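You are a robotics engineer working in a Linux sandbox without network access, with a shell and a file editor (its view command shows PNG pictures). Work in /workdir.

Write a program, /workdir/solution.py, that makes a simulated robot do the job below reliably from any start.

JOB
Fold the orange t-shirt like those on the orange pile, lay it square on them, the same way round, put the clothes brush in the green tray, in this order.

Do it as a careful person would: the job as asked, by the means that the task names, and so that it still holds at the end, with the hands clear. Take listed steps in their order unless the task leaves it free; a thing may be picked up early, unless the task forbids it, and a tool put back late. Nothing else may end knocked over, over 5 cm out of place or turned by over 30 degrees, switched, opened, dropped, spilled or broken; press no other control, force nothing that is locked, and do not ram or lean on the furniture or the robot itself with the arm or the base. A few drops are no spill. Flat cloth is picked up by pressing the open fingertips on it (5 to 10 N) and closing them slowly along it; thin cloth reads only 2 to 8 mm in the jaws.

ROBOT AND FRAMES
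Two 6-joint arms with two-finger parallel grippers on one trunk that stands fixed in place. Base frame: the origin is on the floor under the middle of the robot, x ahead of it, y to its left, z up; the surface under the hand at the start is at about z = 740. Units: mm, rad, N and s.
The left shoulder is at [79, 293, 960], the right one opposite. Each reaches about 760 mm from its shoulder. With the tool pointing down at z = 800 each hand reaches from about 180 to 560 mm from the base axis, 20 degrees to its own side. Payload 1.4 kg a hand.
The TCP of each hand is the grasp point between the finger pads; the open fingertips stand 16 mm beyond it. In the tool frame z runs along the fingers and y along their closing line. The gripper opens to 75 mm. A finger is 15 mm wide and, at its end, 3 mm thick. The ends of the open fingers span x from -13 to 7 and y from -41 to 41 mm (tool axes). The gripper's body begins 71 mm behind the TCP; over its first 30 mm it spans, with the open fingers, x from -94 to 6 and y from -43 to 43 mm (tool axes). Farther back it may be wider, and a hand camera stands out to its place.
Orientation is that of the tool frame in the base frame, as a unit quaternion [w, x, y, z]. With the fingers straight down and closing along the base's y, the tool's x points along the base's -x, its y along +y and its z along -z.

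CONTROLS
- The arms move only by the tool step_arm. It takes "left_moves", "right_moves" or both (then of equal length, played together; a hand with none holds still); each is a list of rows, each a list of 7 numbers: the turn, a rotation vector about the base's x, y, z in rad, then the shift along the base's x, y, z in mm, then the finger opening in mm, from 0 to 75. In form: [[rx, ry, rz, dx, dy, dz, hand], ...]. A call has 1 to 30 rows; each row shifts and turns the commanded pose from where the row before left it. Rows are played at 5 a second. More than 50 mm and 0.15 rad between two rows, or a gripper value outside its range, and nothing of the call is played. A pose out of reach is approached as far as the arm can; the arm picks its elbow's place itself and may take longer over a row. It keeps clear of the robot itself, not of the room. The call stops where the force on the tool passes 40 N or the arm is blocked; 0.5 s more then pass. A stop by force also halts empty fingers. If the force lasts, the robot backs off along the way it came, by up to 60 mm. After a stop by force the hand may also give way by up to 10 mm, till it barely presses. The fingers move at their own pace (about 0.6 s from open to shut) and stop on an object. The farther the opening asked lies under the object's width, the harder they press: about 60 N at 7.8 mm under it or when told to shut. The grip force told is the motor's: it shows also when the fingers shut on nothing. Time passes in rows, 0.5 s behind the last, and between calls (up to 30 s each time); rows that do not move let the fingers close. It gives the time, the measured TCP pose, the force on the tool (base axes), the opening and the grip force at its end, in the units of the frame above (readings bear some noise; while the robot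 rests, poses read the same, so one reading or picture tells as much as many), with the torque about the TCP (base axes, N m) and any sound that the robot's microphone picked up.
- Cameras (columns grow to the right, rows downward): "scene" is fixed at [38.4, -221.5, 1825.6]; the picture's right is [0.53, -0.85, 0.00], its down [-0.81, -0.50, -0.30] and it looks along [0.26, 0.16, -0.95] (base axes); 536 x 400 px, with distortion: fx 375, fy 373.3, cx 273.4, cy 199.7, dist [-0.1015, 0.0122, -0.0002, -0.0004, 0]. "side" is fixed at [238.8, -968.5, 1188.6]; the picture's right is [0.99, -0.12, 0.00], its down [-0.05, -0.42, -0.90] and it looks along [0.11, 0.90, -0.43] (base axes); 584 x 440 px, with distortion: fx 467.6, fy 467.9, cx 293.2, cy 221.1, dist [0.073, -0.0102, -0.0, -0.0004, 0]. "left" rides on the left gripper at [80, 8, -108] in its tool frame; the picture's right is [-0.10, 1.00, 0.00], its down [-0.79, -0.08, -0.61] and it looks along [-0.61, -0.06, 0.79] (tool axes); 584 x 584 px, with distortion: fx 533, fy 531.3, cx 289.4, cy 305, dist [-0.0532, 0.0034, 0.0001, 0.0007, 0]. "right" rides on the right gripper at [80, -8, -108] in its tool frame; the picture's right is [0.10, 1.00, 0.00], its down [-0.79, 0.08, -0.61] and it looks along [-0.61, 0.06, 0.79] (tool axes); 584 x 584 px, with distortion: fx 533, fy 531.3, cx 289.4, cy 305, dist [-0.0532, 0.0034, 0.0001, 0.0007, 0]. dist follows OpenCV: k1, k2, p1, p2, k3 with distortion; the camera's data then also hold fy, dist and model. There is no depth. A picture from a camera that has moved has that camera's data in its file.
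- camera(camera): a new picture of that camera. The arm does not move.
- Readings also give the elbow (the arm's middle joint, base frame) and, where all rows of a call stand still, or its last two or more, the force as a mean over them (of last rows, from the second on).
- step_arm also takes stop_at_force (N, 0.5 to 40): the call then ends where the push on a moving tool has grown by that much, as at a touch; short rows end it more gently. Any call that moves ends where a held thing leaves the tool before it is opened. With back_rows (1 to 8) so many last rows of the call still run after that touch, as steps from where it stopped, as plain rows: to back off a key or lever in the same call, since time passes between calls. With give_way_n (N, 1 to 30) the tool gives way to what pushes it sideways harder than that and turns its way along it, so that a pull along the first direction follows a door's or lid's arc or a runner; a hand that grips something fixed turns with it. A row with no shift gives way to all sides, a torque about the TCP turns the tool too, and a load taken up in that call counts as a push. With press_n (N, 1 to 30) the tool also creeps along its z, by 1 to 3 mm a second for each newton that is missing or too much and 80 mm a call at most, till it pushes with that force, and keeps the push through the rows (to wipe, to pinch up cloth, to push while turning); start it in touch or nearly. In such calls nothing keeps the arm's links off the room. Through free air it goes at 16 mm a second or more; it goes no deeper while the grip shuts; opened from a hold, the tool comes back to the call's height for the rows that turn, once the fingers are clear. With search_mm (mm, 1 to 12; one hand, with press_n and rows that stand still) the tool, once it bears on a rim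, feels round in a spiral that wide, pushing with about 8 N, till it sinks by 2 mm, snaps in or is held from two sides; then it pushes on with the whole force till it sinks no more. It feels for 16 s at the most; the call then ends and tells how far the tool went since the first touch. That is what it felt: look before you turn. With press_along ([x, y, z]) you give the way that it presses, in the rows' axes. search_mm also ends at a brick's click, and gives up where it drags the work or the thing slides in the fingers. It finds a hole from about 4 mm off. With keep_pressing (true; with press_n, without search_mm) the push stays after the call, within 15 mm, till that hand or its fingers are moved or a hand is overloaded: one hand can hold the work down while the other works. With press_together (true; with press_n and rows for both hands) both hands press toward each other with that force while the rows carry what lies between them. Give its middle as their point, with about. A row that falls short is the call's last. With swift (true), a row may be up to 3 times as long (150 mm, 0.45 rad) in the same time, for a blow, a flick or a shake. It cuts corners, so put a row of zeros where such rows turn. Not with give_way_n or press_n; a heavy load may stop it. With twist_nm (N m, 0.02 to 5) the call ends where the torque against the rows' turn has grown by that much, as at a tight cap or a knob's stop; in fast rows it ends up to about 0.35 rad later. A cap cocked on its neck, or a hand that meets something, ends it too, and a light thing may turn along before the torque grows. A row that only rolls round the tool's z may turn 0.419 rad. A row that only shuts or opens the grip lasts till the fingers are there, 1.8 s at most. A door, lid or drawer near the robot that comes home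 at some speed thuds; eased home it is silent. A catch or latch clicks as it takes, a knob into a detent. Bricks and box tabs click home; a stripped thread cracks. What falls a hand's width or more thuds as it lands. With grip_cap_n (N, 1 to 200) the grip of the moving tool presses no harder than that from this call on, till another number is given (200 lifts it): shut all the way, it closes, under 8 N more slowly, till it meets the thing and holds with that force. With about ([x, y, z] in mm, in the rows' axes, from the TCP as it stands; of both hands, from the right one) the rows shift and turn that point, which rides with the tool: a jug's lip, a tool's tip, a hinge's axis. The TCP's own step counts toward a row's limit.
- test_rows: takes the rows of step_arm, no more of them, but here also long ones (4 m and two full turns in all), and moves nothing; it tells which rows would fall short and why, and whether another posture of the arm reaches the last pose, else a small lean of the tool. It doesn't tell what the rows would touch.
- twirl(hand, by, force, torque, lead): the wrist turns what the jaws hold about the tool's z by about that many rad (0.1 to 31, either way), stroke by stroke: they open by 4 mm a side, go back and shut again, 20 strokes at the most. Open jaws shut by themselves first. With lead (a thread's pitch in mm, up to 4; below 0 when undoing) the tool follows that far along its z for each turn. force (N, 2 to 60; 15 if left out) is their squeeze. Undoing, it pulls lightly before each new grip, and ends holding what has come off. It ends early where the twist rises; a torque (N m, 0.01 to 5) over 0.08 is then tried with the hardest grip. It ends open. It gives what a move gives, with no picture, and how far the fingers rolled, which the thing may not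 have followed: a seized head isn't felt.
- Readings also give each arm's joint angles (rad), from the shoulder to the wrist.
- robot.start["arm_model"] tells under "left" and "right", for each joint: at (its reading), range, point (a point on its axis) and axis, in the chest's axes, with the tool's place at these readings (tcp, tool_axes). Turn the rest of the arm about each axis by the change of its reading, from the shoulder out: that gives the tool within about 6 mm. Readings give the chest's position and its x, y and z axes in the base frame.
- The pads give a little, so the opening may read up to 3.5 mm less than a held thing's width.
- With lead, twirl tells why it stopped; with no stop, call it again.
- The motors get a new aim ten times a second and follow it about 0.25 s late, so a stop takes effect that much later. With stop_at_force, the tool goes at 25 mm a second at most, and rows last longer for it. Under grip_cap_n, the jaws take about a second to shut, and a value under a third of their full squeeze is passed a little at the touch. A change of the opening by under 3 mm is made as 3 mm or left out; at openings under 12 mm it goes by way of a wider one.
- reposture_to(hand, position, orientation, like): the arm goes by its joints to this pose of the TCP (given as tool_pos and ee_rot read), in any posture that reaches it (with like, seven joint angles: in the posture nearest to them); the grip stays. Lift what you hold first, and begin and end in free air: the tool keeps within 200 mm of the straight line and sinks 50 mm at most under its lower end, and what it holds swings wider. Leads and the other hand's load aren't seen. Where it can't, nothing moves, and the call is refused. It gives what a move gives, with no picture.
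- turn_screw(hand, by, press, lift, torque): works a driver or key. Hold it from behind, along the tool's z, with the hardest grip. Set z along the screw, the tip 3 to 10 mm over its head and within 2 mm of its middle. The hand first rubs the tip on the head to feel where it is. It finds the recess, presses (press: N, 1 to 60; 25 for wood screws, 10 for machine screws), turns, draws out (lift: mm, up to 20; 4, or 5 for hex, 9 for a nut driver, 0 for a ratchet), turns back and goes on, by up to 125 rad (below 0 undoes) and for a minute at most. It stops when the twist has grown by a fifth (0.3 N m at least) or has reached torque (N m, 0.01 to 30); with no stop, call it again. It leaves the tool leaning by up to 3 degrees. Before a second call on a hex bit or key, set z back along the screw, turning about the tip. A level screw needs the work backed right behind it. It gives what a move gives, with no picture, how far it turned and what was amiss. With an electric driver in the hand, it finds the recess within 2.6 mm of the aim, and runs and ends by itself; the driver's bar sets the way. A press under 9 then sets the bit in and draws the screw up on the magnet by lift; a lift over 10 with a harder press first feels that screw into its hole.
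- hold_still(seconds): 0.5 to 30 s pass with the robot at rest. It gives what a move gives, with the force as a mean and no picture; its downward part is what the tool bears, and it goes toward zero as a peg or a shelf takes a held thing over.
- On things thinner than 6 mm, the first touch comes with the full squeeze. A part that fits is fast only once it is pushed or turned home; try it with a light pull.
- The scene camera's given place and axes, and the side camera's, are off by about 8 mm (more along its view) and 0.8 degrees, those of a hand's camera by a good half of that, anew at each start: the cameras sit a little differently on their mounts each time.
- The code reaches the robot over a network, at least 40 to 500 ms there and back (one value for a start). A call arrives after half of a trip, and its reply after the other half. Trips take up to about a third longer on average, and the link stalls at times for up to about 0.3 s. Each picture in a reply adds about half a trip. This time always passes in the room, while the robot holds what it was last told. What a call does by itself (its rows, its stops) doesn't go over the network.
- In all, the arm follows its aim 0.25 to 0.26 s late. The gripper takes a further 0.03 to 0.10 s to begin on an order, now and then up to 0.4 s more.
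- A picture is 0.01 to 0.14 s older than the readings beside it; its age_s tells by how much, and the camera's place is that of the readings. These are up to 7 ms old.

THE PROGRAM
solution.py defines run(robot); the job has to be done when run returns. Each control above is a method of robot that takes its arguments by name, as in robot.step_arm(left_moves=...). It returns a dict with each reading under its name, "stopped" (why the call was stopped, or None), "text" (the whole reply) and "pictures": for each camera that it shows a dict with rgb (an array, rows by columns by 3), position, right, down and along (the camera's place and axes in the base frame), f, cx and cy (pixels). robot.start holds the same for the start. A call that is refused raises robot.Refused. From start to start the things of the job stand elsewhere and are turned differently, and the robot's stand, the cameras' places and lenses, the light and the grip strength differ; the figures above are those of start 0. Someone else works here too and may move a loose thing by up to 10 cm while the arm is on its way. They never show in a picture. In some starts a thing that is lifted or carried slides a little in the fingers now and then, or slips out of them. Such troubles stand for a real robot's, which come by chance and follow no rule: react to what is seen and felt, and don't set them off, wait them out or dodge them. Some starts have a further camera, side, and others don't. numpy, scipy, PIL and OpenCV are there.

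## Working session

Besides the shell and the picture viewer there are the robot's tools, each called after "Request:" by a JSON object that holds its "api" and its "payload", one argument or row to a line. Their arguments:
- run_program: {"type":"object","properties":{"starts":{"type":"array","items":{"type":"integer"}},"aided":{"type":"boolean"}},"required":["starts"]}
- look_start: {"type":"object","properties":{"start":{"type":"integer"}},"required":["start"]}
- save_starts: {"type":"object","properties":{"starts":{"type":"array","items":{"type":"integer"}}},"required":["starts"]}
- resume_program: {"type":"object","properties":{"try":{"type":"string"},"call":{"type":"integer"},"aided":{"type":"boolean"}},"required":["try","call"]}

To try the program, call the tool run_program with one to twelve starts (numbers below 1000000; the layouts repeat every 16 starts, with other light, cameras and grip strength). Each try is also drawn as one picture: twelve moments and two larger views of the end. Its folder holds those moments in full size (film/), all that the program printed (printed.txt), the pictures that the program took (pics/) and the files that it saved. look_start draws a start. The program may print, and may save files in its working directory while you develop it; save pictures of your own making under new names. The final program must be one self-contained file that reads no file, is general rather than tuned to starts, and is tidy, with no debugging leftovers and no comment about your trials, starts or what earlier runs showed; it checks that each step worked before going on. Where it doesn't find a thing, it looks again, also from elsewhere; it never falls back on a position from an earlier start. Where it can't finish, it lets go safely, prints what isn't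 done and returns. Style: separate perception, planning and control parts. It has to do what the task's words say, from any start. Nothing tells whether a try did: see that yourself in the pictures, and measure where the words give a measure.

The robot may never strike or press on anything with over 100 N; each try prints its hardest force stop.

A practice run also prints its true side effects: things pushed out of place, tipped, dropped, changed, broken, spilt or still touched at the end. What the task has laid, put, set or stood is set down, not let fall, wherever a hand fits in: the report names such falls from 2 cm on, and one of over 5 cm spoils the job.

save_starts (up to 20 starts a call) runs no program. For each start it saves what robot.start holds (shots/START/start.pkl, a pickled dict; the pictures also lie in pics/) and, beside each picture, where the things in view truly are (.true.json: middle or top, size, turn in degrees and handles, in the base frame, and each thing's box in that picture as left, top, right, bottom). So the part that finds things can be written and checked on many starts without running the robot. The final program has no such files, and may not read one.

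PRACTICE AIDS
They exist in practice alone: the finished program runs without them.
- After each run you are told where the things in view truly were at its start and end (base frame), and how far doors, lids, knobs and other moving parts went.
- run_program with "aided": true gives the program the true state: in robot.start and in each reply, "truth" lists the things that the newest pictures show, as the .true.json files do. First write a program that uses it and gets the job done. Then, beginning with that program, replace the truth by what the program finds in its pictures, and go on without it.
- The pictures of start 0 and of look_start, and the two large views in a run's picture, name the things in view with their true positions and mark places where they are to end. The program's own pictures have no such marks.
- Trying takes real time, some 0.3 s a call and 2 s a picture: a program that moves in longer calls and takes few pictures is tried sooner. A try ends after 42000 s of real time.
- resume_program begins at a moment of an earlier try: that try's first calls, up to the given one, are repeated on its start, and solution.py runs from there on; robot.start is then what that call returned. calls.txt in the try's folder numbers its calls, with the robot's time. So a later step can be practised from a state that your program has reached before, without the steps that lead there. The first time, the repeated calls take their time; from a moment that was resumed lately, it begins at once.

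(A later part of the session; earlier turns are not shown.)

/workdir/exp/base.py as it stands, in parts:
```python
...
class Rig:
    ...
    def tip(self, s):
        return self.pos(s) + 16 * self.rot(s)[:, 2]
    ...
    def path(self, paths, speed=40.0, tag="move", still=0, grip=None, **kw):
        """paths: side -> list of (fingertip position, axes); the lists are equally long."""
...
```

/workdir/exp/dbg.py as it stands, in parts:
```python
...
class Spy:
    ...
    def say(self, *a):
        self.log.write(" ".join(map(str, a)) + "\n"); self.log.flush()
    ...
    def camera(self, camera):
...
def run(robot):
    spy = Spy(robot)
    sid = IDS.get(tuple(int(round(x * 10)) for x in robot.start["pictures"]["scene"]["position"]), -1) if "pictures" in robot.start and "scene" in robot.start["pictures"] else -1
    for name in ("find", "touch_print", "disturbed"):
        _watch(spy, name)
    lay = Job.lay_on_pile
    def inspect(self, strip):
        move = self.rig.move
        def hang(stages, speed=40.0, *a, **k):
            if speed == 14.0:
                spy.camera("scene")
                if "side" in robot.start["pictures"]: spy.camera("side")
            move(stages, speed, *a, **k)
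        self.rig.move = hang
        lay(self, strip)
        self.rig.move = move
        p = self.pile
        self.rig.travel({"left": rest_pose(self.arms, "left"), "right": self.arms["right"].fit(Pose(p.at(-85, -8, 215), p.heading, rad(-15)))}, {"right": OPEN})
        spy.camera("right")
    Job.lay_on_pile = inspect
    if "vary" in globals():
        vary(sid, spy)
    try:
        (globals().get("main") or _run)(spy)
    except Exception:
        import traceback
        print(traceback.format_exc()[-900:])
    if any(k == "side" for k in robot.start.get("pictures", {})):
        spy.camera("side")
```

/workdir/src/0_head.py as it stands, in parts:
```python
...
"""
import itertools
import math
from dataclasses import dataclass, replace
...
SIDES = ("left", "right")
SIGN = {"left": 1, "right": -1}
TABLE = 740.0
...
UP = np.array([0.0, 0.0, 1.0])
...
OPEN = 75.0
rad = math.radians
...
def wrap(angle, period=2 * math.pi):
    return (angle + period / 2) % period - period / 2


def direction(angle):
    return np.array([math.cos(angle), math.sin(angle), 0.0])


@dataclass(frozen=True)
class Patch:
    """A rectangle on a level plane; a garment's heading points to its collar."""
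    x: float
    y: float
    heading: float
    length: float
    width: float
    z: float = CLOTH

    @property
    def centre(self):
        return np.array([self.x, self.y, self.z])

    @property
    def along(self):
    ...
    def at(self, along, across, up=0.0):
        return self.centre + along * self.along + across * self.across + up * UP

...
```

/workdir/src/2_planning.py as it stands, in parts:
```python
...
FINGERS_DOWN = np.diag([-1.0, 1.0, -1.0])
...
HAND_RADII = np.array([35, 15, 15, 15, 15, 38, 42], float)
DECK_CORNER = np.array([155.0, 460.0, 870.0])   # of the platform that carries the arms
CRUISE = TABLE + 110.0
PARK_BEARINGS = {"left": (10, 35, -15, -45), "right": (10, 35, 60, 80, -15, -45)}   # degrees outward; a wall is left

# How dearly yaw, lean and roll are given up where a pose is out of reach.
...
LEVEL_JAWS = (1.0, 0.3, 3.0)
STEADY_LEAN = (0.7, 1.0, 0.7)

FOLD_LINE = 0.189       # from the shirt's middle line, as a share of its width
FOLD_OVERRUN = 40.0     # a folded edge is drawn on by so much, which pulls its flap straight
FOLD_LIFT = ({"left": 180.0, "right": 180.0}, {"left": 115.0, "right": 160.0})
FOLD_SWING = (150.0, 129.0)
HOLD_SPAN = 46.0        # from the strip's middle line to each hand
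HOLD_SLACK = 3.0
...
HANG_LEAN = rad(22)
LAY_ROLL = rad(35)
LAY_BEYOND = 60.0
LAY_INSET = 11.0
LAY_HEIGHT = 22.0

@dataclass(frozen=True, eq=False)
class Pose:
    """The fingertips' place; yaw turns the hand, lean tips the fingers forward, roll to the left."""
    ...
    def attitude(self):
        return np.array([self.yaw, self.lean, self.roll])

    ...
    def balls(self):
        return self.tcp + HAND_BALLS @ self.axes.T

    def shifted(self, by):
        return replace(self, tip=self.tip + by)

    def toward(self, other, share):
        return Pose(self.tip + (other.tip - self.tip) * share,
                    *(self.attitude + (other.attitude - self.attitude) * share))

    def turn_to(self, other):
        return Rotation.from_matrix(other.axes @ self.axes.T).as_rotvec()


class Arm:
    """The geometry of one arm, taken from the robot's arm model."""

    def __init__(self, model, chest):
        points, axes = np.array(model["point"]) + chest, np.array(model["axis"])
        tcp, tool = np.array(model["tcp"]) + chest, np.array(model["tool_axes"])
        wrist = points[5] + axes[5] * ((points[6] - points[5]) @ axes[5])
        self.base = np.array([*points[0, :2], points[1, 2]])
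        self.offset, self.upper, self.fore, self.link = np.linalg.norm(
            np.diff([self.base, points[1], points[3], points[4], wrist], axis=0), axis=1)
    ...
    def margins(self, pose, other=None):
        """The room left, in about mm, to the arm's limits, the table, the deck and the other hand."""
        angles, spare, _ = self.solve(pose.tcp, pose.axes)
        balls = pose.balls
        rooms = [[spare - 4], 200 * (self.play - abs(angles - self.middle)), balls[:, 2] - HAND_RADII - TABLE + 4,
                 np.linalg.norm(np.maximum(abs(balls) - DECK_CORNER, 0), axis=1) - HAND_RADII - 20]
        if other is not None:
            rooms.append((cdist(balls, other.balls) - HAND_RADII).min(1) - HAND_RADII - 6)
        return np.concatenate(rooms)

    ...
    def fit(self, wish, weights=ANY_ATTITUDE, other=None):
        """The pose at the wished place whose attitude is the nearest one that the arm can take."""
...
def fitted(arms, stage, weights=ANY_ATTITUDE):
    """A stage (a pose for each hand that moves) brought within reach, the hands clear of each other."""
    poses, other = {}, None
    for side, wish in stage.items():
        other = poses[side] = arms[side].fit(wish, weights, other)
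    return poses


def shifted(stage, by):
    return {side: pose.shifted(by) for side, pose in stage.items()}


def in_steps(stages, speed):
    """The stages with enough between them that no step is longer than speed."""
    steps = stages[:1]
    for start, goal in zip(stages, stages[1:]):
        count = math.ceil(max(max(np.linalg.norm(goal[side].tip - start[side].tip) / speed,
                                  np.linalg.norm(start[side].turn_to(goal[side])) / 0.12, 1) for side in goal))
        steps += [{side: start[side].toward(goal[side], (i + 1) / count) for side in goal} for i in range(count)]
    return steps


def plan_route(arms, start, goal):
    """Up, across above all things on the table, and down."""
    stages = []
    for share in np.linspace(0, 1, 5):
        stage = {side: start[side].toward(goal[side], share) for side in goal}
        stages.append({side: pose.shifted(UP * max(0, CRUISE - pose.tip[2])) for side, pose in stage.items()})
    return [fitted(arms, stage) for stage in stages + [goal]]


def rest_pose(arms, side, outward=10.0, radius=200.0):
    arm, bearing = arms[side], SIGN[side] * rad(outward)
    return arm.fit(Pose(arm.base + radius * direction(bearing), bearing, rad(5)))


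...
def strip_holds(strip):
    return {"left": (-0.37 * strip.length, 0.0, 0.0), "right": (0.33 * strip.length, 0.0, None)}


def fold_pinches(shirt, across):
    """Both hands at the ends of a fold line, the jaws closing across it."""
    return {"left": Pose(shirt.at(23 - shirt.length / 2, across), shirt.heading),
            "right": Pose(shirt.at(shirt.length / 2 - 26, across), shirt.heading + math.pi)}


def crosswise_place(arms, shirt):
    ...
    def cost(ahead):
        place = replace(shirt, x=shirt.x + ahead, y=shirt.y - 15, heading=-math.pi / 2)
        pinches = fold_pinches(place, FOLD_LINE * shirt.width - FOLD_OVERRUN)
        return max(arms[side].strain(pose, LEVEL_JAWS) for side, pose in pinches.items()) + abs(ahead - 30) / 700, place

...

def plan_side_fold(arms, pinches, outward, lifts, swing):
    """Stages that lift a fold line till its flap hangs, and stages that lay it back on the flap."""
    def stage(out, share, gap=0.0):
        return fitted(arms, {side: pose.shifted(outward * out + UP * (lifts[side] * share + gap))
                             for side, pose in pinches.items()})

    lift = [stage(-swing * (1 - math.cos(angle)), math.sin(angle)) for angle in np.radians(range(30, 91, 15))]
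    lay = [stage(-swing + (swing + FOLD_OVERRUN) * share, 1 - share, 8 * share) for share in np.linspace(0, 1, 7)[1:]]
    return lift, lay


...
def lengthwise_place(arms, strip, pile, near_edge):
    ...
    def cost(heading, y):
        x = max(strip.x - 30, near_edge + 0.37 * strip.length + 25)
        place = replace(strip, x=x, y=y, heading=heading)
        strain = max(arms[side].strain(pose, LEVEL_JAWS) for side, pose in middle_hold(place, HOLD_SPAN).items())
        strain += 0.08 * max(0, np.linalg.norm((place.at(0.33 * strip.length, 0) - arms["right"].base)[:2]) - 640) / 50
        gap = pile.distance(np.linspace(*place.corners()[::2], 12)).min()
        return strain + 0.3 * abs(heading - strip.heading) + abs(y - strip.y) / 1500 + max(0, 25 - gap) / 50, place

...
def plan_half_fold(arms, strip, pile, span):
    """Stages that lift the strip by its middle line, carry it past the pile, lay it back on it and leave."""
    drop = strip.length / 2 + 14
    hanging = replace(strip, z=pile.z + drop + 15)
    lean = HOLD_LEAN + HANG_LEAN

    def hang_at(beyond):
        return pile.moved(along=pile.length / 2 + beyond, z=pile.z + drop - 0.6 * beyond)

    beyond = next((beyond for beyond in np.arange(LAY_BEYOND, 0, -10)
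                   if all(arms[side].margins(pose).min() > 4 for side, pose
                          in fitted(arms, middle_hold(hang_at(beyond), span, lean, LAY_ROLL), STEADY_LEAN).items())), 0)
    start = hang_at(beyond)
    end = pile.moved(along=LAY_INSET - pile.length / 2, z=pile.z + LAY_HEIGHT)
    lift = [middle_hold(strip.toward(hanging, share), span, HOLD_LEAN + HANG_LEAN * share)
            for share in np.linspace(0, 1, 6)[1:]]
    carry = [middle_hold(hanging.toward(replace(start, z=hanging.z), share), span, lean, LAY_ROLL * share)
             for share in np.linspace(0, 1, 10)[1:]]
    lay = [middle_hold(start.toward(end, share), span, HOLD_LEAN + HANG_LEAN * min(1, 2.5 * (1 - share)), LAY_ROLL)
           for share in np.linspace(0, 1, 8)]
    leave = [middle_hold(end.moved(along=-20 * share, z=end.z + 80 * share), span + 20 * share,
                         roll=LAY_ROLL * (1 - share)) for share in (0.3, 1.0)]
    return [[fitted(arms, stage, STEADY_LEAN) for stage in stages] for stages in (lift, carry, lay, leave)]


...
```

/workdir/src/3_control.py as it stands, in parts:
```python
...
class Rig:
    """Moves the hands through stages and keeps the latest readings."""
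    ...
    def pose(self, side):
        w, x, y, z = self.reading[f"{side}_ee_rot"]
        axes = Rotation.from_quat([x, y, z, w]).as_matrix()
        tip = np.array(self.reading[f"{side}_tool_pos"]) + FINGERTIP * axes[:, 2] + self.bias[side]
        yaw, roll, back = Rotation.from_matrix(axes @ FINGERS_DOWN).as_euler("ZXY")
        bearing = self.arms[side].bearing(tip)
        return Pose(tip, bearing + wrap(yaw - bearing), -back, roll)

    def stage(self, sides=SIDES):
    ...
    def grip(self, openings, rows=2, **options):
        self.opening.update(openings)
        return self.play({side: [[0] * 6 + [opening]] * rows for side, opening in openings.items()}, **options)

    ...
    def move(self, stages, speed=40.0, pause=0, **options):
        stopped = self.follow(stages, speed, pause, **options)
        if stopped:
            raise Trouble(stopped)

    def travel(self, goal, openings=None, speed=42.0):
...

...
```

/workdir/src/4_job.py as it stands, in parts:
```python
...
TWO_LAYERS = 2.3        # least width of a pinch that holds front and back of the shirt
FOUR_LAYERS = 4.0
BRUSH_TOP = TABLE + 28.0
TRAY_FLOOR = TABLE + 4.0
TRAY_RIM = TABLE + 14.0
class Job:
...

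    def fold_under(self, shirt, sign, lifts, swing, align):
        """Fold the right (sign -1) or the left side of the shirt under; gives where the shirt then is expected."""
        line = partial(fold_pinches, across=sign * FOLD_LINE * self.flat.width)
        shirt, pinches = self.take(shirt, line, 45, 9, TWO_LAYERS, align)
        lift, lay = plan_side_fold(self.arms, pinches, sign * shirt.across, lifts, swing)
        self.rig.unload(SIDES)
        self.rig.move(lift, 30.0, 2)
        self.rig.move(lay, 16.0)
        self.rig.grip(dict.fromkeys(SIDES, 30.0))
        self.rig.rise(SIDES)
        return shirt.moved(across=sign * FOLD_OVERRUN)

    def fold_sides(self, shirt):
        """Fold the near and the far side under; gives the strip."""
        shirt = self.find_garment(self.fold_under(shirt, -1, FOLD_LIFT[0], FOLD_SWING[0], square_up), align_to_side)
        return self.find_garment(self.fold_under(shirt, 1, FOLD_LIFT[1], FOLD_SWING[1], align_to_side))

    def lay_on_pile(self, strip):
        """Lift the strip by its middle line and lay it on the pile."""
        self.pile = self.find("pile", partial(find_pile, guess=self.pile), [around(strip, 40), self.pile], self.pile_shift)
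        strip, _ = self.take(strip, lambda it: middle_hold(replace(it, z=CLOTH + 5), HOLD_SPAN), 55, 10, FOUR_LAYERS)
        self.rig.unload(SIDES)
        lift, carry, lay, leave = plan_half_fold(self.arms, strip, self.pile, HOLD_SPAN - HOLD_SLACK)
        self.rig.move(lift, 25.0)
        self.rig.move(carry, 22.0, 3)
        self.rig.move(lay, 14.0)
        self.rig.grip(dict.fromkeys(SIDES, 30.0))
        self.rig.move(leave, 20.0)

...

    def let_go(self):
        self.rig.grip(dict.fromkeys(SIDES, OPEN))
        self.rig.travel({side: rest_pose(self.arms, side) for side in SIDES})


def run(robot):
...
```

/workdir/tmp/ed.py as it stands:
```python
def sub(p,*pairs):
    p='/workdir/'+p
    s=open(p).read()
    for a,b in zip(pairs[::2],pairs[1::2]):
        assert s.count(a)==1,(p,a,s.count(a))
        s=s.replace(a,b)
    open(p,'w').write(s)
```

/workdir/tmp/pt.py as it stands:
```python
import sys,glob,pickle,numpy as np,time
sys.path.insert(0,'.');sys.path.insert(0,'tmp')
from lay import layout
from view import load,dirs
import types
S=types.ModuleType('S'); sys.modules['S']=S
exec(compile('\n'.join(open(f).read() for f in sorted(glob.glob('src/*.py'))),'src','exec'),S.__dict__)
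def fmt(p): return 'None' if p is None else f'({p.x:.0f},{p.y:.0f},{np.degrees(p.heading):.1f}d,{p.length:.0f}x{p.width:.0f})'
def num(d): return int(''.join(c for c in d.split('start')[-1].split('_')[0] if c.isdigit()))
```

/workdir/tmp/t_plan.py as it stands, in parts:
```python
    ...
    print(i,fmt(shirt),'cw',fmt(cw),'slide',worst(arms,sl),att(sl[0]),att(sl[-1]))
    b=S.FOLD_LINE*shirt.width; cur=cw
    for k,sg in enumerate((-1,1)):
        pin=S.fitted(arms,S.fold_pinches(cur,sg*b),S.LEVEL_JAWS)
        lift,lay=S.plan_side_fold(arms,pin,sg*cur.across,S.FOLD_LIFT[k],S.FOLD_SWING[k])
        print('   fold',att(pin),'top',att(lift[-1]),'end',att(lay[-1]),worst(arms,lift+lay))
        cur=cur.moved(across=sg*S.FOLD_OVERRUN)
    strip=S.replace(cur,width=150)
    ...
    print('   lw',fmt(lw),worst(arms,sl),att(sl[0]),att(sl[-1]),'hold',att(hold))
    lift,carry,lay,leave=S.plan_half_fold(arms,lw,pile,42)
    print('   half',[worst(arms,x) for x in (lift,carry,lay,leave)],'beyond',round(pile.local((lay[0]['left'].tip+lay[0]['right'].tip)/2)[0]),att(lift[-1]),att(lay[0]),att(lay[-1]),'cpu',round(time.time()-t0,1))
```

```bash
cd /workdir && python3 - <<'E'
import sys; sys.path.insert(0,'tmp')
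from ed import sub
sub('src/2_planning.py',
'''FOLD_LINE = 0.189       # from the shirt's middle line, as a share of its width
FOLD_OVERRUN = 40.0     # a folded edge is drawn on by so much, which pulls its flap straight
FOLD_LIFT = ({"left": 180.0, "right": 180.0}, {"left": 115.0, "right": 160.0})
FOLD_SWING = (150.0, 129.0)
HOLD_SPAN = 46.0 ''','''HOLD_SPAN = 51.0 ''',
'''@dataclass(frozen=True, eq=False)
class Pose:''','''@dataclass(frozen=True)
class SideFold:
    line: float         # left of the shirt's middle line, as a share of its width
    lifts: dict         # how high each hand lifts that line
    swing: float        # how far inward it is carried
    overrun: float      # how far past its place it is laid back, which pulls the flap straight
    roundness: float    # of the way up; a square one keeps the flap off what lies folded


SIDE_FOLDS = (SideFold(-0.2, {"left": 180.0, "right": 180.0}, 150.0, 40.0, 1.0),
              SideFold(0.26, {"left": 115.0, "right": 175.0}, 152.0, 15.0, 0.45))


@dataclass(frozen=True, eq=False)
class Pose:''',
'''        """The room left, in about mm, to the arm's limits, the table, the deck and the other hand."""''',
'''        """The room left, in about mm, to the arm's limits, the table, the robot and the other hand."""''',
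'''        rooms = [[spare - 4], 200 * (self.play - abs(angles - self.middle)), balls[:, 2] - HAND_RADII - TABLE + 4,
''','''        rooms = [[spare - 4, 200 * (MOST_ROLL - abs(pose.roll))], 200 * (self.play - abs(angles - self.middle)),
                 balls[:, 2] - HAND_RADII - TABLE + 4,
                 np.linalg.norm((balls - self.base)[:, :2], axis=1) - HAND_RADII - 55,
''',
'CRUISE = TABLE + 110.0\n','CRUISE = TABLE + 110.0\nMOST_ROLL = rad(70)\n',
'''np.linalg.norm(start[side].turn_to(goal[side])) / 0.12, 1)''','''abs(goal[side].attitude - start[side].attitude).sum() / 0.14, 1)''',
'''    """Up, across above all things on the table, and down."""
    stages = []
    for share in np.linspace(0, 1, 5):
        stage = {side: start[side].toward(goal[side], share) for side in goal}
        stages.append({side: pose.shifted(UP * max(0, CRUISE - pose.tip[2])) for side, pose in stage.items()})
    return [fitted(arms, stage) for stage in stages + [goal]]
''','''    """Up, across above all things on the table and clear of the shoulders, and down."""
    def waypoint(side, share):
        pose = start[side].toward(goal[side], share)
        out = (pose.tip - arms[side].base) * [1, 1, 0]
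        return pose.shifted(UP * max(0, CRUISE - pose.tip[2]) + out * max(0, REST_RADIUS / np.linalg.norm(out) - 1))

    stages = [{side: waypoint(side, share) for side in goal} for share in np.linspace(0, 1, 7)]
    return [fitted(arms, stage) for stage in stages + [goal]]
''',
'''def rest_pose(arms, side, outward=10.0, radius=200.0):
    arm, bearing = arms[side], SIGN[side] * rad(outward)
    return arm.fit(Pose(arm.base + radius * direction(bearing), bearing, rad(5)))''',
'''def rest_pose(arms, side, outward=10.0):
    arm, bearing = arms[side], SIGN[side] * rad(outward)
    return arm.fit(Pose(arm.base + REST_RADIUS * direction(bearing), bearing, rad(5)))''',
'PARK_BEARINGS =','REST_RADIUS = 205.0\nPARK_BEARINGS =',
'"right": (0.33 * strip.length, 0.0, None)}','"right": (0.25 * strip.length, 0.0, None)}',
'pinches = fold_pinches(place, FOLD_LINE * shirt.width - FOLD_OVERRUN)','pinches = fold_pinches(place, SIDE_FOLDS[1].line * shirt.width - SIDE_FOLDS[0].overrun)',
'''def plan_side_fold(arms, pinches, outward, lifts, swing):''','''def plan_side_fold(arms, pinches, outward, fold):''',
'UP * (lifts[side] * share + gap)','UP * (fold.lifts[side] * share + gap)',
'''    lift = [stage(-swing * (1 - math.cos(angle)), math.sin(angle)) for angle in np.radians(range(30, 91, 15))]
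    lay = [stage(-swing + (swing + FOLD_OVERRUN) * share, 1 - share, 8 * share) for share in np.linspace(0, 1, 7)[1:]]
''','''    lift = [stage(fold.swing * (math.cos(angle) ** fold.roundness - 1), math.sin(angle) ** fold.roundness)
            for angle in np.radians([30, 45, 60, 75, 85, 90])]
    lay = [stage((fold.swing + fold.overrun) * share - fold.swing, 1 - share, 8 * share)
           for share in np.linspace(0, 1, 7)[1:]]
''',
'place.at(0.33 * strip.length, 0)','place.at(0.25 * strip.length, 0)',
'HOLD_LEAN + HANG_LEAN * min(1, 2.5 * (1 - share)), LAY_ROLL)','HOLD_LEAN + HANG_LEAN * min(1, 2.5 - 2.15 * share), LAY_ROLL)',
'LAY_INSET = 11.0','LAY_INSET = 14.0')
sub('src/4_job.py',
'''    def fold_under(self, shirt, sign, lifts, swing, align):
        """Fold the right (sign -1) or the left side of the shirt under; gives where the shirt then is expected."""
        line = partial(fold_pinches, across=sign * FOLD_LINE * self.flat.width)
''','''    def fold_under(self, shirt, fold, align):
        """Fold one side of the shirt under; gives where the shirt then is expected."""
        line, sign = partial(fold_pinches, across=fold.line * self.flat.width), np.sign(fold.line)
''',
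'sign * shirt.across, lifts, swing)','sign * shirt.across, fold)',
'sign * FOLD_OVERRUN','sign * fold.overrun',
'self.fold_under(shirt, -1, FOLD_LIFT[0], FOLD_SWING[0], square_up)','self.fold_under(shirt, SIDE_FOLDS[0], square_up)',
'self.fold_under(shirt, 1, FOLD_LIFT[1], FOLD_SWING[1], align_to_side)','self.fold_under(shirt, SIDE_FOLDS[1], align_to_side)',
'HOLD_SPAN), 55, 10, FOUR_LAYERS)','HOLD_SPAN), HOLD_OPENING, 10, FOUR_LAYERS)',
'FOUR_LAYERS = 4.0\n','FOUR_LAYERS = 4.0\nHOLD_OPENING = 55.0\n')
sub('tmp/t_plan.py','b=S.FOLD_LINE*shirt.width; cur=cw','cur=cw',
'S.fold_pinches(cur,sg*b)','S.fold_pinches(cur,S.SIDE_FOLDS[k].line*shirt.width)',
'S.FOLD_LIFT[k],S.FOLD_SWING[k])','S.SIDE_FOLDS[k])','sg*S.FOLD_OVERRUN','sg*S.SIDE_FOLDS[k].overrun','pile,42)','pile,S.HOLD_SPAN-3)')
E
python3 tmp/t_plan.py 3 4 6 8 9 15 14
```

```text
3 (577,185,-178.1d,381x296) cw (532,170,-90.0d,381x296) slide 8 [-38  37   8] [-9 14  2] [50 10  0] [ 77  41 -14]
   fold [-90   0   0] [90  6  0] top [-91  -1  18] [ 88  38 -25] end [-90   0   0] [90  6  0] 8
   fold [-90   0   0] [87 39 -1] top [-90   0   0] [87 39 -1] end [-90   0   0] [86 42 -3] 8
   lw (552,80,-10.0d,381x150) 7 [-90  10   0] [-6 24  5] [-10  10   0] [ 73  41 -26] hold [-100   34    0] [80 34  0]
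   half [8, 8, 8, 47] beyond 159 [-90  57   9] [80 56  0] [-84  57  39] [ 93  56 -35] [-86  42  35] [ 94  42 -35] cpu 1.2
4 (577,-15,-178.1d,381x296) cw (532,-30,-90.0d,381x296) slide 8 [-59  42  17] [-29  10   0] [28 10  0] [58 23 -5]
   fold [-90   0   0] [90  0  0] top [-90  17  22] [ 90  11 -21] end [-90   0   0] [90  0  0] 8
   fold [-89  16   1] [90  6  0] top [-89  16   1] [90  6  0] end [-89  18   3] [90  8 -3] 8
   lw (552,-30,0.0d,381x150) 8 [-90  10   0] [-24  10   0] [ 0 10  0] [ 65  39 -10] hold [-90  34   0] [90 34  0]
   half [8, -1, -1, 6] beyond 99 [-87  57   3] [87 57 -3] [-53 100  68] [ 79  52 -35] [-86  43  36] [ 75  35 -34] cpu 1.7
6 (577,85,-178.1d,381x296) cw (532,70,-90.0d,381x296) slide 8 [-49  39  10] [-19  10   0] [39 10  0] [69 30 -8]
   fold [-90   0   0] [90  0  0] top [-89  22  18] [ 90  22 -24] end [-90   0   0] [90  0  0] 8
   fold [-90   0   0] [89 24 -1] top [-90   0   0] [89 24 -1] end [-90   1   2] [88 26 -3] 8
   lw (552,70,-10.0d,381x150) 7 [-90  10   0] [-11  10   0] [-10  10   0] [ 69  41 -22] hold [-100   34    0] [80 34  0]
   half [8, 6, 7, 8] beyond 130 [-90  57   9] [80 56  0] [-64  83  68] [ 82  56 -35] [-98  42  35] [ 82  42 -35] cpu 1.2
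8 (427,35,-178.1d,381x296) cw (457,20,-90.0d,381x296) slide 7 [-58  10   0] [-18   0  -1] [30 10  0] [70 10  0]
   fold [-90   0   0] [90  0  0] top [-90   2   8] [90  8 -9] end [-90   0   0] [90  0  0] 8
   fold [-90   0   0] [90  0  0] top [-90   0   0] [90  0  0] end [-90   0   0] [90  0  0] 33
   lw (402,20,-20.0d,381x150) 7 [-90  10   0] [-5 10  0] [-20 -10  -2] [65 10  0] hold [-110   34    0] [70 34  0]
   half [8, 8, 5, 7] beyond 160 [-108   56    2] [70 56  0] [-92  57  37] [ 76  53 -35] [-96  42  23] [79 26 -7] cpu 0.5
9 (577,135,-178.1d,381x296) cw (532,120,-90.0d,381x296) slide 8 [-43  38   9] [-14  10   0] [44 10  0] [ 73  35 -11]
   fold [-90   0   0] [90  0  0] top [-91   3  19] [ 89  28 -25] end [-90   0   0] [90  0  0] 8
   fold [-90   0   0] [88 31 -1] top [-90   0   0] [88 31 -1] end [-90   0   1] [87 34 -3] 8
   lw (552,90,-10.0d,381x150) 7 [-90  10   0] [-8 17  2] [-10  10   0] [ 72  41 -29] hold [-100   34    0] [80 34  0]
   half [8, 8, 8, 34] beyond 160 [-90  57   9] [80 56  0] [-86  57  37] [ 93  56 -35] [-87  42  35] [ 93  42 -35] cpu 1.2
15 (477,-15,-178.1d,381x296) cw (507,-30,-90.0d,381x296) slide 8 [-63  22   4] [-27  10   0] [25 10  0] [61 18 -3]
   fold [-90   0   0] [90  0  0] top [-90  15  18] [ 91  10 -16] end [-90   0   0] [90  0  0] 8
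   fold [-90   2   0] [90  0  0] top [-90   2   0] [90  0  0] end [-90   4   3] [90  0  0] 8
   lw (452,-30,-20.0d,381x150) 8 [-90  10   0] [-12  10   0] [-20  10   0] [58 13 -1] hold [-110   34    0] [70 34  0]
   half [8, 5, 6, 5] beyond 160 [-106   56    3] [70 56  0] [-66  88  68] [ 77  52 -35] [-89  42  35] [ 67  32 -32] cpu 0.8
14 (427,135,-178.1d,381x296) cw (457,120,-90.0d,381x296) slide 7 [-44  10   0] [-7 -2 -1] [44 10  0] [81 20 -5]
   fold [-90   0   0] [90  0  0] top [-90  -1   4] [ 89  23 -11] end [-90   0   0] [90  0  0] 8
   fold [-90   0   0] [90  2  0] top [-90   0   0] [90  2  0] end [-90   0   0] [90  5 -2] 8
   lw (402,120,-20.0d,381x150) 7 [-90  10   0] [ 5 10  0] [-20 -10  -2] [75 23 -3] hold [-110   34    0] [70 34  0]
   half [7, 8, 6, 6] beyond 160 [-100   54    7] [70 56  0] [-83  56  35] [ 93  55 -35] [-96  45  22] [ 90  36 -23] cpu 0.7
```

```bash
cd /workdir && python3 - <<'E'
import sys; sys.path.insert(0,'tmp')
from ed import sub
sub('src/2_planning.py',
'MOST_ROLL = rad(70)\n','',
'[[spare - 4, 200 * (MOST_ROLL - abs(pose.roll))],','[[spare - 4],',
'abs(goal[side].attitude - start[side].attitude).sum() / 0.14, 1)','np.linalg.norm(start[side].turn_to(goal[side])) / 0.12, 1)',
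'''    def toward(self, other, share):
        return Pose(self.tip + (other.tip - self.tip) * share,
                    *(self.attitude + (other.attitude - self.attitude) * share))
''','''    def toward(self, other, share):
        return pose_of(self.tip + (other.tip - self.tip) * share,
                       Rotation.from_rotvec(self.turn_to(other) * share).as_matrix() @ self.axes)
''',
'''class Arm:
''','''def pose_of(tip, axes, near_yaw=0.0):
    yaw, roll, back = Rotation.from_matrix(axes @ FINGERS_DOWN).as_euler("ZXY")
    return Pose(tip, near_yaw + wrap(yaw - near_yaw), -back, roll)


class Arm:
''',
'''        pose = start[side].toward(goal[side], share)
        out = (pose.tip - arms[side].base) * [1, 1, 0]
        return pose.shifted(UP * max(0, CRUISE - pose.tip[2]) + out * max(0, REST_RADIUS / np.linalg.norm(out) - 1))
''','''        first, last = start[side], goal[side]
        tip = first.tip + (last.tip - first.tip) * share
        out = (tip - arms[side].base) * [1, 1, 0]
        return Pose(tip + UP * max(0, CRUISE - tip[2]) + out * max(0, REST_RADIUS / np.linalg.norm(out) - 1),
                    *(first.attitude + (last.attitude - first.attitude) * share))
''',
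'STEADY_LEAN = (0.7, 1.0, 0.7)','STEADY_LEAN = (1.0, 1.0, 0.4)')
sub('src/3_control.py','''        yaw, roll, back = Rotation.from_matrix(axes @ FINGERS_DOWN).as_euler("ZXY")
        bearing = self.arms[side].bearing(tip)
        return Pose(tip, bearing + wrap(yaw - bearing), -back, roll)
''','''        return pose_of(tip, axes, self.arms[side].bearing(tip))
''')
sub('src/4_job.py','''    def let_go(self):
        self.rig.grip(dict.fromkeys(SIDES, OPEN))
        self.rig.travel({side: rest_pose(self.arms, side) for side in SIDES})
''','''    def let_go(self):
        with contextlib.suppress(Trouble, self.rig.robot.Refused):
            self.rig.grip(dict.fromkeys(SIDES, OPEN))
            self.rig.travel({side: rest_pose(self.arms, side) for side in SIDES})
''')
sub('src/0_head.py','import itertools\n','import contextlib\nimport itertools\n')
sub('exp/dbg.py','''    Job.lay_on_pile = inspect
''','''    Job.lay_on_pile = inspect
''')
E
python3 tmp/t_plan.py 3 4 6 8 15 14 | grep -E "half|^[0-9]" | cut -c1-150
cat > exp/v2.py <<'E'
def vary(sid, spy):
    global SIDE_FOLDS, HOLD_OPENING
    box = sid in (3, 6, 9, 11, 13, 15, 0)
    HOLD_OPENING = 68.0 if sid in (3, 4, 9, 10, 13, 14) else 55.0
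    SIDE_FOLDS = (SIDE_FOLDS[0], replace(SIDE_FOLDS[1], roundness=0.45 if box else 1.0))
    spy.say("VARIANT", box, HOLD_OPENING)
    pinch = Rig.pinch
    def midlook(self, stage, force):
        if force >= 10 and len(stage) == 2 and abs(stage["right"].tip - stage["left"].tip).max() < 130:
            self.move([shifted(stage, UP * 5)])
            for side in stage:
                spy.camera(side)
                spy.say("   POSE", side, self.pose(side).tip.round(1).tolist(), self.pose(side).attitude.round(4).tolist(), self.bias[side].round(1).tolist(), self.mount[side].round(1).tolist())
        pinch(self, stage, force)
    Rig.pinch = midlook
    find = Job.find
    def shifts(self, name, finder, patches, shift):
        spy.say("   SHIFT", np.round(shift, 1).tolist())
        return find(self, name, finder, patches, shift)
    Job.find = shifts
E
python3 mk2.py exp/dbg.py exp/v2.py
```

```text
3 (577,185,-178.1d,381x296) cw (532,170,-90.0d,381x296) slide 8 [-38  37   8] [-9 14  2] [50 10  0] [ 77  41 -14]
   half [8, 8, 8, 47] beyond 159 [-97  56  17] [80 56  0] [-86  56  40] [ 94  56 -36] [-86  42  35] [ 94  42 -35] cpu 1.2
4 (577,-15,-178.1d,381x296) cw (532,-30,-90.0d,381x296) slide 8 [-59  42  17] [-29  10   0] [28 10  0] [58 23 -5]
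   half [8, -1, 0, 7] beyond 99 [-89  57   6] [89 56 -5] [-90  64  93] [ 81  48 -32] [-85  43  37] [ 79  31 -24] cpu 1.8
6 (577,85,-178.1d,381x296) cw (532,70,-90.0d,381x296) slide 8 [-49  39  10] [-19  10   0] [39 10  0] [69 30 -8]
   half [8, 8, 8, 8] beyond 130 [-97  56  16] [80 56  0] [-95  54  83] [ 82  56 -35] [-98  42  35] [ 82  42 -35] cpu 1.3
8 (427,35,-178.1d,381x296) cw (457,20,-90.0d,381x296) slide 7 [-58  10   0] [-18   0  -1] [30 10  0] [70 10  0]
   half [8, 7, 7, 7] beyond 160 [-109   56    4] [70 56  0] [-93  56  38] [ 78  50 -34] [-95  43  23] [77 29 -3] cpu 0.6
15 (477,-15,-178.1d,381x296) cw (507,-30,-90.0d,381x296) slide 8 [-63  22   4] [-27  10   0] [25 10  0] [61 18 -3]
   half [8, 6, 7, 7] beyond 160 [-109   56    6] [70 56  0] [-93  61  87] [ 79  49 -34] [-89  42  35] [ 74  28 -10] cpu 0.9
14 (427,135,-178.1d,381x296) cw (457,120,-90.0d,381x296) slide 7 [-44  10   0] [-7 -2 -1] [44 10  0] [81 20 -5]
   half [8, 8, 8, 6] beyond 160 [-105   53   13] [70 56  0] [-83  56  35] [ 94  54 -35] [-86  42  11] [ 91  35 -23] cpu 0.8
```

```bash
cd /workdir && tail -22 solution.py | head -8 && ls runs | tail -3
```

```text
        spy.camera("side")

def vary(sid, spy):
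    global SIDE_FOLDS, HOLD_OPENING
    box = sid in (3, 6, 9, 11, 13, 15, 0)
    HOLD_OPENING = 68.0 if sid in (3, 4, 9, 10, 13, 14) else 55.0
    SIDE_FOLDS = (SIDE_FOLDS[0], replace(SIDE_FOLDS[1], roundness=0.45 if box else 1.0))
    spy.say("VARIANT", box, HOLD_OPENING)
016_start6
016_start7
016_start8
```

Request:
{"api": "run_program", "payload": {
  "starts": [0,3,4,6,8,9,10,11,12,13,14,15],
  "aided": true
}}

```text
start 0: the program ran to its end; ended at 284 s after 114 calls; force stops 0; side effects: none; picture: runs/017_start0/film.png
truly, at the start (base frame, mm): orange shop t-shirt middle [462.0, 35.0, 742.0], its own corners (two of the hem, then the upper outer ends) [[672.0, -109.0, 742.0], [662.0, 192.0, 743.0], [353.0, 261.0, 743.0], [369.0, -199.0, 743.0]], the middle of its top edge [282.0, 29.0, 742.0], 100% lying open; clothes brush middle [363.0, 385.0, 755.0], turned -51.0 degrees; green tray top [405.0, -495.0, 744.0], turned -90.0 degrees; folded orange t-shirt middle [377.0, -326.0, 770.0], turned -76.0 degrees; folded orange t-shirt middle [384.0, -327.0, 750.0], turned -78.0 degrees
truly, at the end (base frame, mm): orange shop t-shirt middle [375.0, -338.0, 791.0], its own corners (two of the hem, then the upper outer ends) [[455.0, -289.0, 791.0], [474.0, -381.0, 789.0], [437.0, -304.0, 794.0], [435.0, -348.0, 790.0]], the middle of its top edge [464.0, -317.0, 791.0], 28% lying open; clothes brush middle [404.0, -496.0, 759.0], turned -92.0 degrees; green tray top [405.0, -495.0, 744.0], turned -90.0 degrees; green tray middle [405.0, -495.0, 750.0], turned -90.0 degrees; folded orange t-shirt middle [373.0, -327.0, 770.0], turned -76.0 degrees; folded orange t-shirt middle [381.0, -328.0, 750.0], turned -79.0 degrees

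start 3: the program ran to its end; ended at 277 s after 121 calls; force stops 0; side effects: none; picture: runs/017_start3/film.png
truly, at the start (base frame, mm): orange shop t-shirt middle [562.0, 185.0, 742.0], its own corners (two of the hem, then the upper outer ends) [[772.0, 41.0, 742.0], [762.0, 342.0, 743.0], [453.0, 411.0, 743.0], [469.0, -49.0, 743.0]], the middle of its top edge [382.0, 179.0, 742.0], 100% lying open; clothes brush middle [480.0, 567.0, 755.0], turned -38.0 degrees; green tray top [505.0, -345.0, 744.0], turned -90.0 degrees; folded orange t-shirt middle [496.0, -166.0, 770.0], turned -86.0 degrees; folded orange t-shirt middle [503.0, -171.0, 750.0], turned -88.0 degrees; green tray middle [505.0, -345.0, 750.0], turned -90.0 degrees
truly, at the end (base frame, mm): orange shop t-shirt middle [481.0, -171.0, 799.0], its own corners (two of the hem, then the upper outer ends) [[544.0, -124.0, 782.0], [539.0, -254.0, 786.0], [563.0, -138.0, 782.0], [545.0, -209.0, 797.0]], the middle of its top edge [584.0, -169.0, 782.0], 27% lying open; clothes brush middle [493.0, -339.0, 759.0], turned -84.0 degrees; green tray top [505.0, -345.0, 744.0], turned -90.0 degrees; green tray middle [505.0, -345.0, 750.0], turned -90.0 degrees; folded orange t-shirt middle [496.0, -166.0, 770.0], turned -86.0 degrees; folded orange t-shirt middle [503.0, -171.0, 750.0], turned -88.0 degrees

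start 4: the program ran to its end; ended at 204 s after 81 calls; force stops 0; side effects: none; picture: runs/017_start4/film.png
truly, at the start (base frame, mm): orange shop t-shirt middle [562.0, -15.0, 742.0], its own corners (two of the hem, then the upper outer ends) [[772.0, -159.0, 742.0], [762.0, 142.0, 743.0], [453.0, 211.0, 743.0], [469.0, -249.0, 743.0]], the middle of its top edge [382.0, -21.0, 742.0], 100% lying open; clothes brush middle [419.0, 388.0, 755.0], turned -3.0 degrees; green tray top [505.0, -545.0, 744.0], turned -90.0 degrees; folded orange t-shirt middle [478.0, -362.0, 770.0], turned -85.0 degrees; folded orange t-shirt middle [485.0, -367.0, 750.0], turned -88.0 degrees
truly, at the end (base frame, mm): orange shop t-shirt middle [612.0, -358.0, 781.0], its own corners (two of the hem, then the upper outer ends) [[575.0, -312.0, 778.0], [558.0, -376.0, 782.0], [578.0, -328.0, 779.0], [583.0, -367.0, 758.0]], the middle of its top edge [607.0, -345.0, 747.0], 20% lying open; clothes brush middle [419.0, 388.0, 755.0], turned -3.0 degrees; green tray top [505.0, -545.0, 744.0], turned -90.0 degrees; folded orange t-shirt middle [478.0, -362.0, 770.0], turned -85.0 degrees; folded orange t-shirt middle [485.0, -367.0, 750.0], turned -88.0 degrees; green tray middle [505.0, -545.0, 750.0], turned -90.0 degrees
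Not done: folding the shirt onto the pile; putting the brush in the tray (stopped in row 23 (left hand): the arm was blocked; the commanded pose is now the measured one).

start 6: the program ran to its end; ended at 288 s after 124 calls; force stops 0; side effects: none; picture: runs/017_start6/film.png
truly, at the start (base frame, mm): orange shop t-shirt middle [562.0, 85.0, 742.0], its own corners (two of the hem, then the upper outer ends) [[772.0, -59.0, 742.0], [762.0, 242.0, 743.0], [453.0, 311.0, 743.0], [469.0, -149.0, 743.0]], the middle of its top edge [382.0, 79.0, 742.0], 100% lying open; clothes brush middle [483.0, 399.0, 755.0], turned 127.0 degrees; green tray top [505.0, -445.0, 744.0], turned -90.0 degrees; folded orange t-shirt middle [495.0, -268.0, 770.0], turned -98.0 degrees; folded orange t-shirt middle [498.0, -275.0, 750.0], turned -100.0 degrees; green tray middle [505.0, -445.0, 750.0], turned -90.0 degrees
truly, at the end (base frame, mm): orange shop t-shirt middle [493.0, -264.0, 795.0], its own corners (two of the hem, then the upper outer ends) [[591.0, -221.0, 786.0], [572.0, -315.0, 788.0], [560.0, -259.0, 786.0], [551.0, -304.0, 797.0]], the middle of its top edge [583.0, -264.0, 783.0], 27% lying open; clothes brush middle [506.0, -446.0, 759.0], turned 95.0 degrees; green tray top [505.0, -445.0, 744.0], turned -90.0 degrees; green tray middle [505.0, -445.0, 750.0], turned -90.0 degrees; folded orange t-shirt middle [494.0, -268.0, 770.0], turned -98.0 degrees; folded orange t-shirt middle [498.0, -275.0, 750.0], turned -100.0 degrees

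start 8: the program ran to its end; ended at 307 s after 116 calls; force stops 0; side effects: none; picture: runs/017_start8/film.png
truly, at the start (base frame, mm): orange shop t-shirt middle [412.0, 35.0, 742.0], its own corners (two of the hem, then the upper outer ends) [[622.0, -109.0, 742.0], [612.0, 192.0, 743.0], [303.0, 261.0, 743.0], [319.0, -199.0, 743.0]], the middle of its top edge [232.0, 29.0, 742.0], 100% lying open; clothes brush middle [251.0, 339.0, 755.0], turned 148.0 degrees; green tray top [355.0, -495.0, 744.0], turned -90.0 degrees; folded orange t-shirt middle [333.0, -319.0, 770.0], turned -93.0 degrees; folded orange t-shirt middle [338.0, -326.0, 750.0], turned -96.0 degrees; green tray middle [355.0, -495.0, 750.0], turned -90.0 degrees
truly, at the end (base frame, mm): orange shop t-shirt middle [334.0, -335.0, 794.0], its own corners (two of the hem, then the upper outer ends) [[437.0, -305.0, 790.0], [423.0, -371.0, 792.0], [398.0, -326.0, 788.0], [373.0, -376.0, 805.0]], the middle of its top edge [421.0, -350.0, 793.0], 26% lying open; clothes brush middle [354.0, -491.0, 759.0], turned 92.0 degrees; green tray top [355.0, -495.0, 744.0], turned -90.0 degrees; green tray middle [355.0, -495.0, 750.0], turned -90.0 degrees; folded orange t-shirt middle [332.0, -319.0, 770.0], turned -93.0 degrees; folded orange t-shirt middle [337.0, -326.0, 750.0], turned -96.0 degrees

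start 9: the program ran to its end; ended at 285 s after 114 calls; force stops 0; side effects: none; picture: runs/017_start9/film.png
truly, at the start (base frame, mm): orange shop t-shirt middle [562.0, 135.0, 742.0], its own corners (two of the hem, then the upper outer ends) [[772.0, -9.0, 742.0], [762.0, 292.0, 743.0], [453.0, 361.0, 743.0], [469.0, -99.0, 743.0]], the middle of its top edge [382.0, 129.0, 742.0], 100% lying open; clothes brush middle [456.0, 459.0, 755.0], turned 80.0 degrees; green tray top [505.0, -395.0, 744.0], turned -90.0 degrees; folded orange t-shirt middle [454.0, -214.0, 770.0], turned -87.0 degrees; folded orange t-shirt middle [461.0, -221.0, 750.0], turned -89.0 degrees; green tray middle [505.0, -395.0, 750.0], turned -90.0 degrees
truly, at the end (base frame, mm): orange shop t-shirt middle [443.0, -222.0, 796.0], its own corners (two of the hem, then the upper outer ends) [[540.0, -215.0, 793.0], [523.0, -235.0, 795.0], [499.0, -193.0, 790.0], [474.0, -279.0, 806.0]], the middle of its top edge [536.0, -203.0, 794.0], 26% lying open; clothes brush middle [504.0, -393.0, 759.0], turned 93.0 degrees; green tray top [505.0, -395.0, 744.0], turned -90.0 degrees; folded orange t-shirt middle [453.0, -215.0, 770.0], turned -87.0 degrees; folded orange t-shirt middle [461.0, -221.0, 750.0], turned -89.0 degrees; green tray middle [505.0, -395.0, 750.0], turned -90.0 degrees

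start 10: the program ran to its end; ended at 273 s after 117 calls; force stops 0; side effects: none; picture: runs/017_start10/film.png
truly, at the start (base frame, mm): orange shop t-shirt middle [512.0, 35.0, 742.0], its own corners (two of the hem, then the upper outer ends) [[722.0, -109.0, 742.0], [712.0, 192.0, 743.0], [403.0, 261.0, 743.0], [419.0, -199.0, 743.0]], the middle of its top edge [332.0, 29.0, 742.0], 100% lying open; clothes brush middle [400.0, 377.0, 755.0], turned 156.0 degrees; green tray top [455.0, -495.0, 744.0], turned -90.0 degrees; folded orange t-shirt middle [433.0, -318.0, 770.0], turned -94.0 degrees; folded orange t-shirt middle [438.0, -325.0, 750.0], turned -97.0 degrees; green tray middle [455.0, -495.0, 750.0], turned -90.0 degrees
truly, at the end (base frame, mm): orange shop t-shirt middle [421.0, -334.0, 793.0], its own corners (two of the hem, then the upper outer ends) [[520.0, -305.0, 789.0], [503.0, -398.0, 789.0], [493.0, -330.0, 787.0], [460.0, -371.0, 797.0]], the middle of its top edge [512.0, -335.0, 788.0], 26% lying open; clothes brush middle [451.0, -490.0, 759.0], turned 90.0 degrees; green tray top [455.0, -495.0, 744.0], turned -90.0 degrees; folded orange t-shirt middle [433.0, -318.0, 770.0], turned -94.0 degrees; green tray middle [455.0, -495.0, 750.0], turned -90.0 degrees; folded orange t-shirt middle [438.0, -325.0, 750.0], turned -97.0 degrees

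start 11: the program ran to its end; ended at 299 s after 117 calls; force stops 0; side effects: none; picture: runs/017_start11/film.png
truly, at the start (base frame, mm): orange shop t-shirt middle [512.0, 135.0, 742.0], its own corners (two of the hem, then the upper outer ends) [[722.0, -9.0, 742.0], [712.0, 292.0, 743.0], [403.0, 361.0, 743.0], [419.0, -99.0, 743.0]], the middle of its top edge [332.0, 129.0, 742.0], 100% lying open; clothes brush middle [484.0, 485.0, 755.0], turned 75.0 degrees; green tray top [455.0, -395.0, 744.0], turned -90.0 degrees; folded orange t-shirt middle [404.0, -218.0, 770.0], turned -89.0 degrees; folded orange t-shirt middle [411.0, -224.0, 750.0], turned -92.0 degrees
truly, at the end (base frame, mm): orange shop t-shirt middle [405.0, -239.0, 795.0], its own corners (two of the hem, then the upper outer ends) [[510.0, -240.0, 787.0], [478.0, -263.0, 796.0], [475.0, -234.0, 796.0], [430.0, -297.0, 804.0]], the middle of its top edge [501.0, -242.0, 795.0], 27% lying open; clothes brush middle [453.0, -398.0, 759.0], turned 90.0 degrees; green tray top [455.0, -395.0, 744.0], turned -90.0 degrees; green tray middle [455.0, -395.0, 750.0], turned -90.0 degrees; crushed cardboard box middle [284.0, -850.0, 870.0], turned 0.0 degrees; folded orange t-shirt middle [403.0, -218.0, 770.0], turned -89.0 degrees; folded orange t-shirt middle [410.0, -224.0, 750.0], turned -91.0 degrees

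start 12: the program ran to its end; ended at 255 s after 124 calls; force stops 0; side effects: none; picture: runs/017_start12/film.png
truly, at the start (base frame, mm): orange shop t-shirt middle [512.0, 35.0, 742.0], its own corners (two of the hem, then the upper outer ends) [[722.0, -109.0, 742.0], [712.0, 192.0, 743.0], [403.0, 261.0, 743.0], [419.0, -199.0, 743.0]], the middle of its top edge [332.0, 29.0, 742.0], 100% lying open; clothes brush middle [461.0, 353.0, 755.0], turned -67.0 degrees; green tray top [455.0, -495.0, 744.0], turned -90.0 degrees; folded orange t-shirt middle [438.0, -321.0, 770.0], turned -89.0 degrees; folded orange t-shirt middle [445.0, -327.0, 750.0], turned -91.0 degrees; green tray middle [455.0, -495.0, 750.0], turned -90.0 degrees
truly, at the end (base frame, mm): orange shop t-shirt middle [427.0, -328.0, 792.0], its own corners (two of the hem, then the upper outer ends) [[530.0, -258.0, 788.0], [505.0, -374.0, 787.0], [496.0, -312.0, 787.0], [478.0, -363.0, 794.0]], the middle of its top edge [519.0, -327.0, 786.0], 28% lying open; clothes brush middle [456.0, -490.0, 759.0], turned -93.0 degrees; green tray top [455.0, -495.0, 744.0], turned -90.0 degrees; folded orange t-shirt middle [424.0, -314.0, 770.0], turned -88.0 degrees; folded orange t-shirt middle [431.0, -320.0, 750.0], turned -90.0 degrees; green tray middle [455.0, -495.0, 750.0], turned -90.0 degrees

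start 13: the program ran to its end; ended at 281 s after 114 calls; force stops 0; side effects: none; picture: runs/017_start13/film.png
truly, at the start (base frame, mm): orange shop t-shirt middle [462.0, 135.0, 742.0], its own corners (two of the hem, then the upper outer ends) [[672.0, -9.0, 742.0], [662.0, 292.0, 743.0], [353.0, 361.0, 743.0], [369.0, -99.0, 743.0]], the middle of its top edge [282.0, 129.0, 742.0], 100% lying open; clothes brush middle [435.0, 542.0, 755.0], turned -17.0 degrees; green tray top [405.0, -395.0, 744.0], turned -90.0 degrees; folded orange t-shirt middle [388.0, -221.0, 770.0], turned -89.0 degrees; folded orange t-shirt middle [395.0, -227.0, 750.0], turned -91.0 degrees
truly, at the end (base frame, mm): orange shop t-shirt middle [371.0, -244.0, 793.0], its own corners (two of the hem, then the upper outer ends) [[476.0, -190.0, 788.0], [448.0, -271.0, 798.0], [443.0, -257.0, 799.0], [414.0, -278.0, 806.0]], the middle of its top edge [465.0, -239.0, 791.0], 29% lying open; clothes brush middle [403.0, -402.0, 759.0], turned -89.0 degrees; green tray top [405.0, -395.0, 744.0], turned -90.0 degrees; folded orange t-shirt middle [388.0, -221.0, 770.0], turned -89.0 degrees; green tray middle [405.0, -395.0, 750.0], turned -90.0 degrees; folded orange t-shirt middle [395.0, -227.0, 750.0], turned -91.0 degrees

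start 14: the program ran to its end; ended at 276 s after 115 calls; force stops 0; side effects: none; picture: runs/017_start14/film.png
truly, at the start (base frame, mm): orange shop t-shirt middle [412.0, 135.0, 742.0], its own corners (two of the hem, then the upper outer ends) [[622.0, -9.0, 742.0], [612.0, 292.0, 743.0], [303.0, 361.0, 743.0], [319.0, -99.0, 743.0]], the middle of its top edge [232.0, 129.0, 742.0], 100% lying open; clothes brush middle [256.0, 396.0, 755.0], turned -179.0 degrees; green tray top [355.0, -395.0, 744.0], turned -90.0 degrees; folded orange t-shirt middle [338.0, -214.0, 770.0], turned -83.0 degrees; folded orange t-shirt middle [345.0, -216.0, 750.0], turned -85.0 degrees; green tray middle [355.0, -395.0, 750.0], turned -90.0 degrees
truly, at the end (base frame, mm): orange shop t-shirt middle [332.0, -230.0, 794.0], its own corners (two of the hem, then the upper outer ends) [[438.0, -194.0, 794.0], [405.0, -228.0, 798.0], [395.0, -213.0, 791.0], [373.0, -278.0, 800.0]], the middle of its top edge [426.0, -221.0, 794.0], 27% lying open; clothes brush middle [349.0, -400.0, 759.0], turned 90.0 degrees; green tray top [355.0, -395.0, 744.0], turned -90.0 degrees; green tray middle [355.0, -395.0, 750.0], turned -90.0 degrees; crushed cardboard box middle [184.0, -850.0, 870.0], turned 0.0 degrees; folded orange t-shirt middle [337.0, -214.0, 770.0], turned -82.0 degrees; folded orange t-shirt middle [344.0, -216.0, 750.0], turned -85.0 degrees

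start 15: the program ran to its end; ended at 277 s after 113 calls; force stops 0; side effects: none; picture: runs/017_start15/film.png
truly, at the start (base frame, mm): orange shop t-shirt middle [462.0, -15.0, 742.0], its own corners (two of the hem, then the upper outer ends) [[672.0, -159.0, 742.0], [662.0, 142.0, 743.0], [353.0, 211.0, 743.0], [369.0, -249.0, 743.0]], the middle of its top edge [282.0, -21.0, 742.0], 100% lying open; clothes brush middle [451.0, 314.0, 755.0], turned -77.0 degrees; green tray top [405.0, -545.0, 744.0], turned -90.0 degrees; folded orange t-shirt middle [395.0, -363.0, 770.0], turned -89.0 degrees; folded orange t-shirt middle [402.0, -369.0, 750.0], turned -91.0 degrees; green tray middle [405.0, -545.0, 750.0], turned -90.0 degrees
truly, at the end (base frame, mm): orange shop t-shirt middle [398.0, -384.0, 794.0], its own corners (two of the hem, then the upper outer ends) [[510.0, -347.0, 788.0], [481.0, -396.0, 796.0], [450.0, -358.0, 789.0], [451.0, -421.0, 798.0]], the middle of its top edge [485.0, -398.0, 799.0], 25% lying open; clothes brush middle [399.0, -539.0, 759.0], turned -90.0 degrees; green tray top [405.0, -545.0, 744.0], turned -90.0 degrees; folded orange t-shirt middle [393.0, -363.0, 770.0], turned -88.0 degrees; folded orange t-shirt middle [400.0, -369.0, 750.0], turned -90.0 degrees; green tray middle [405.0, -545.0, 750.0], turned -90.0 degrees
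```

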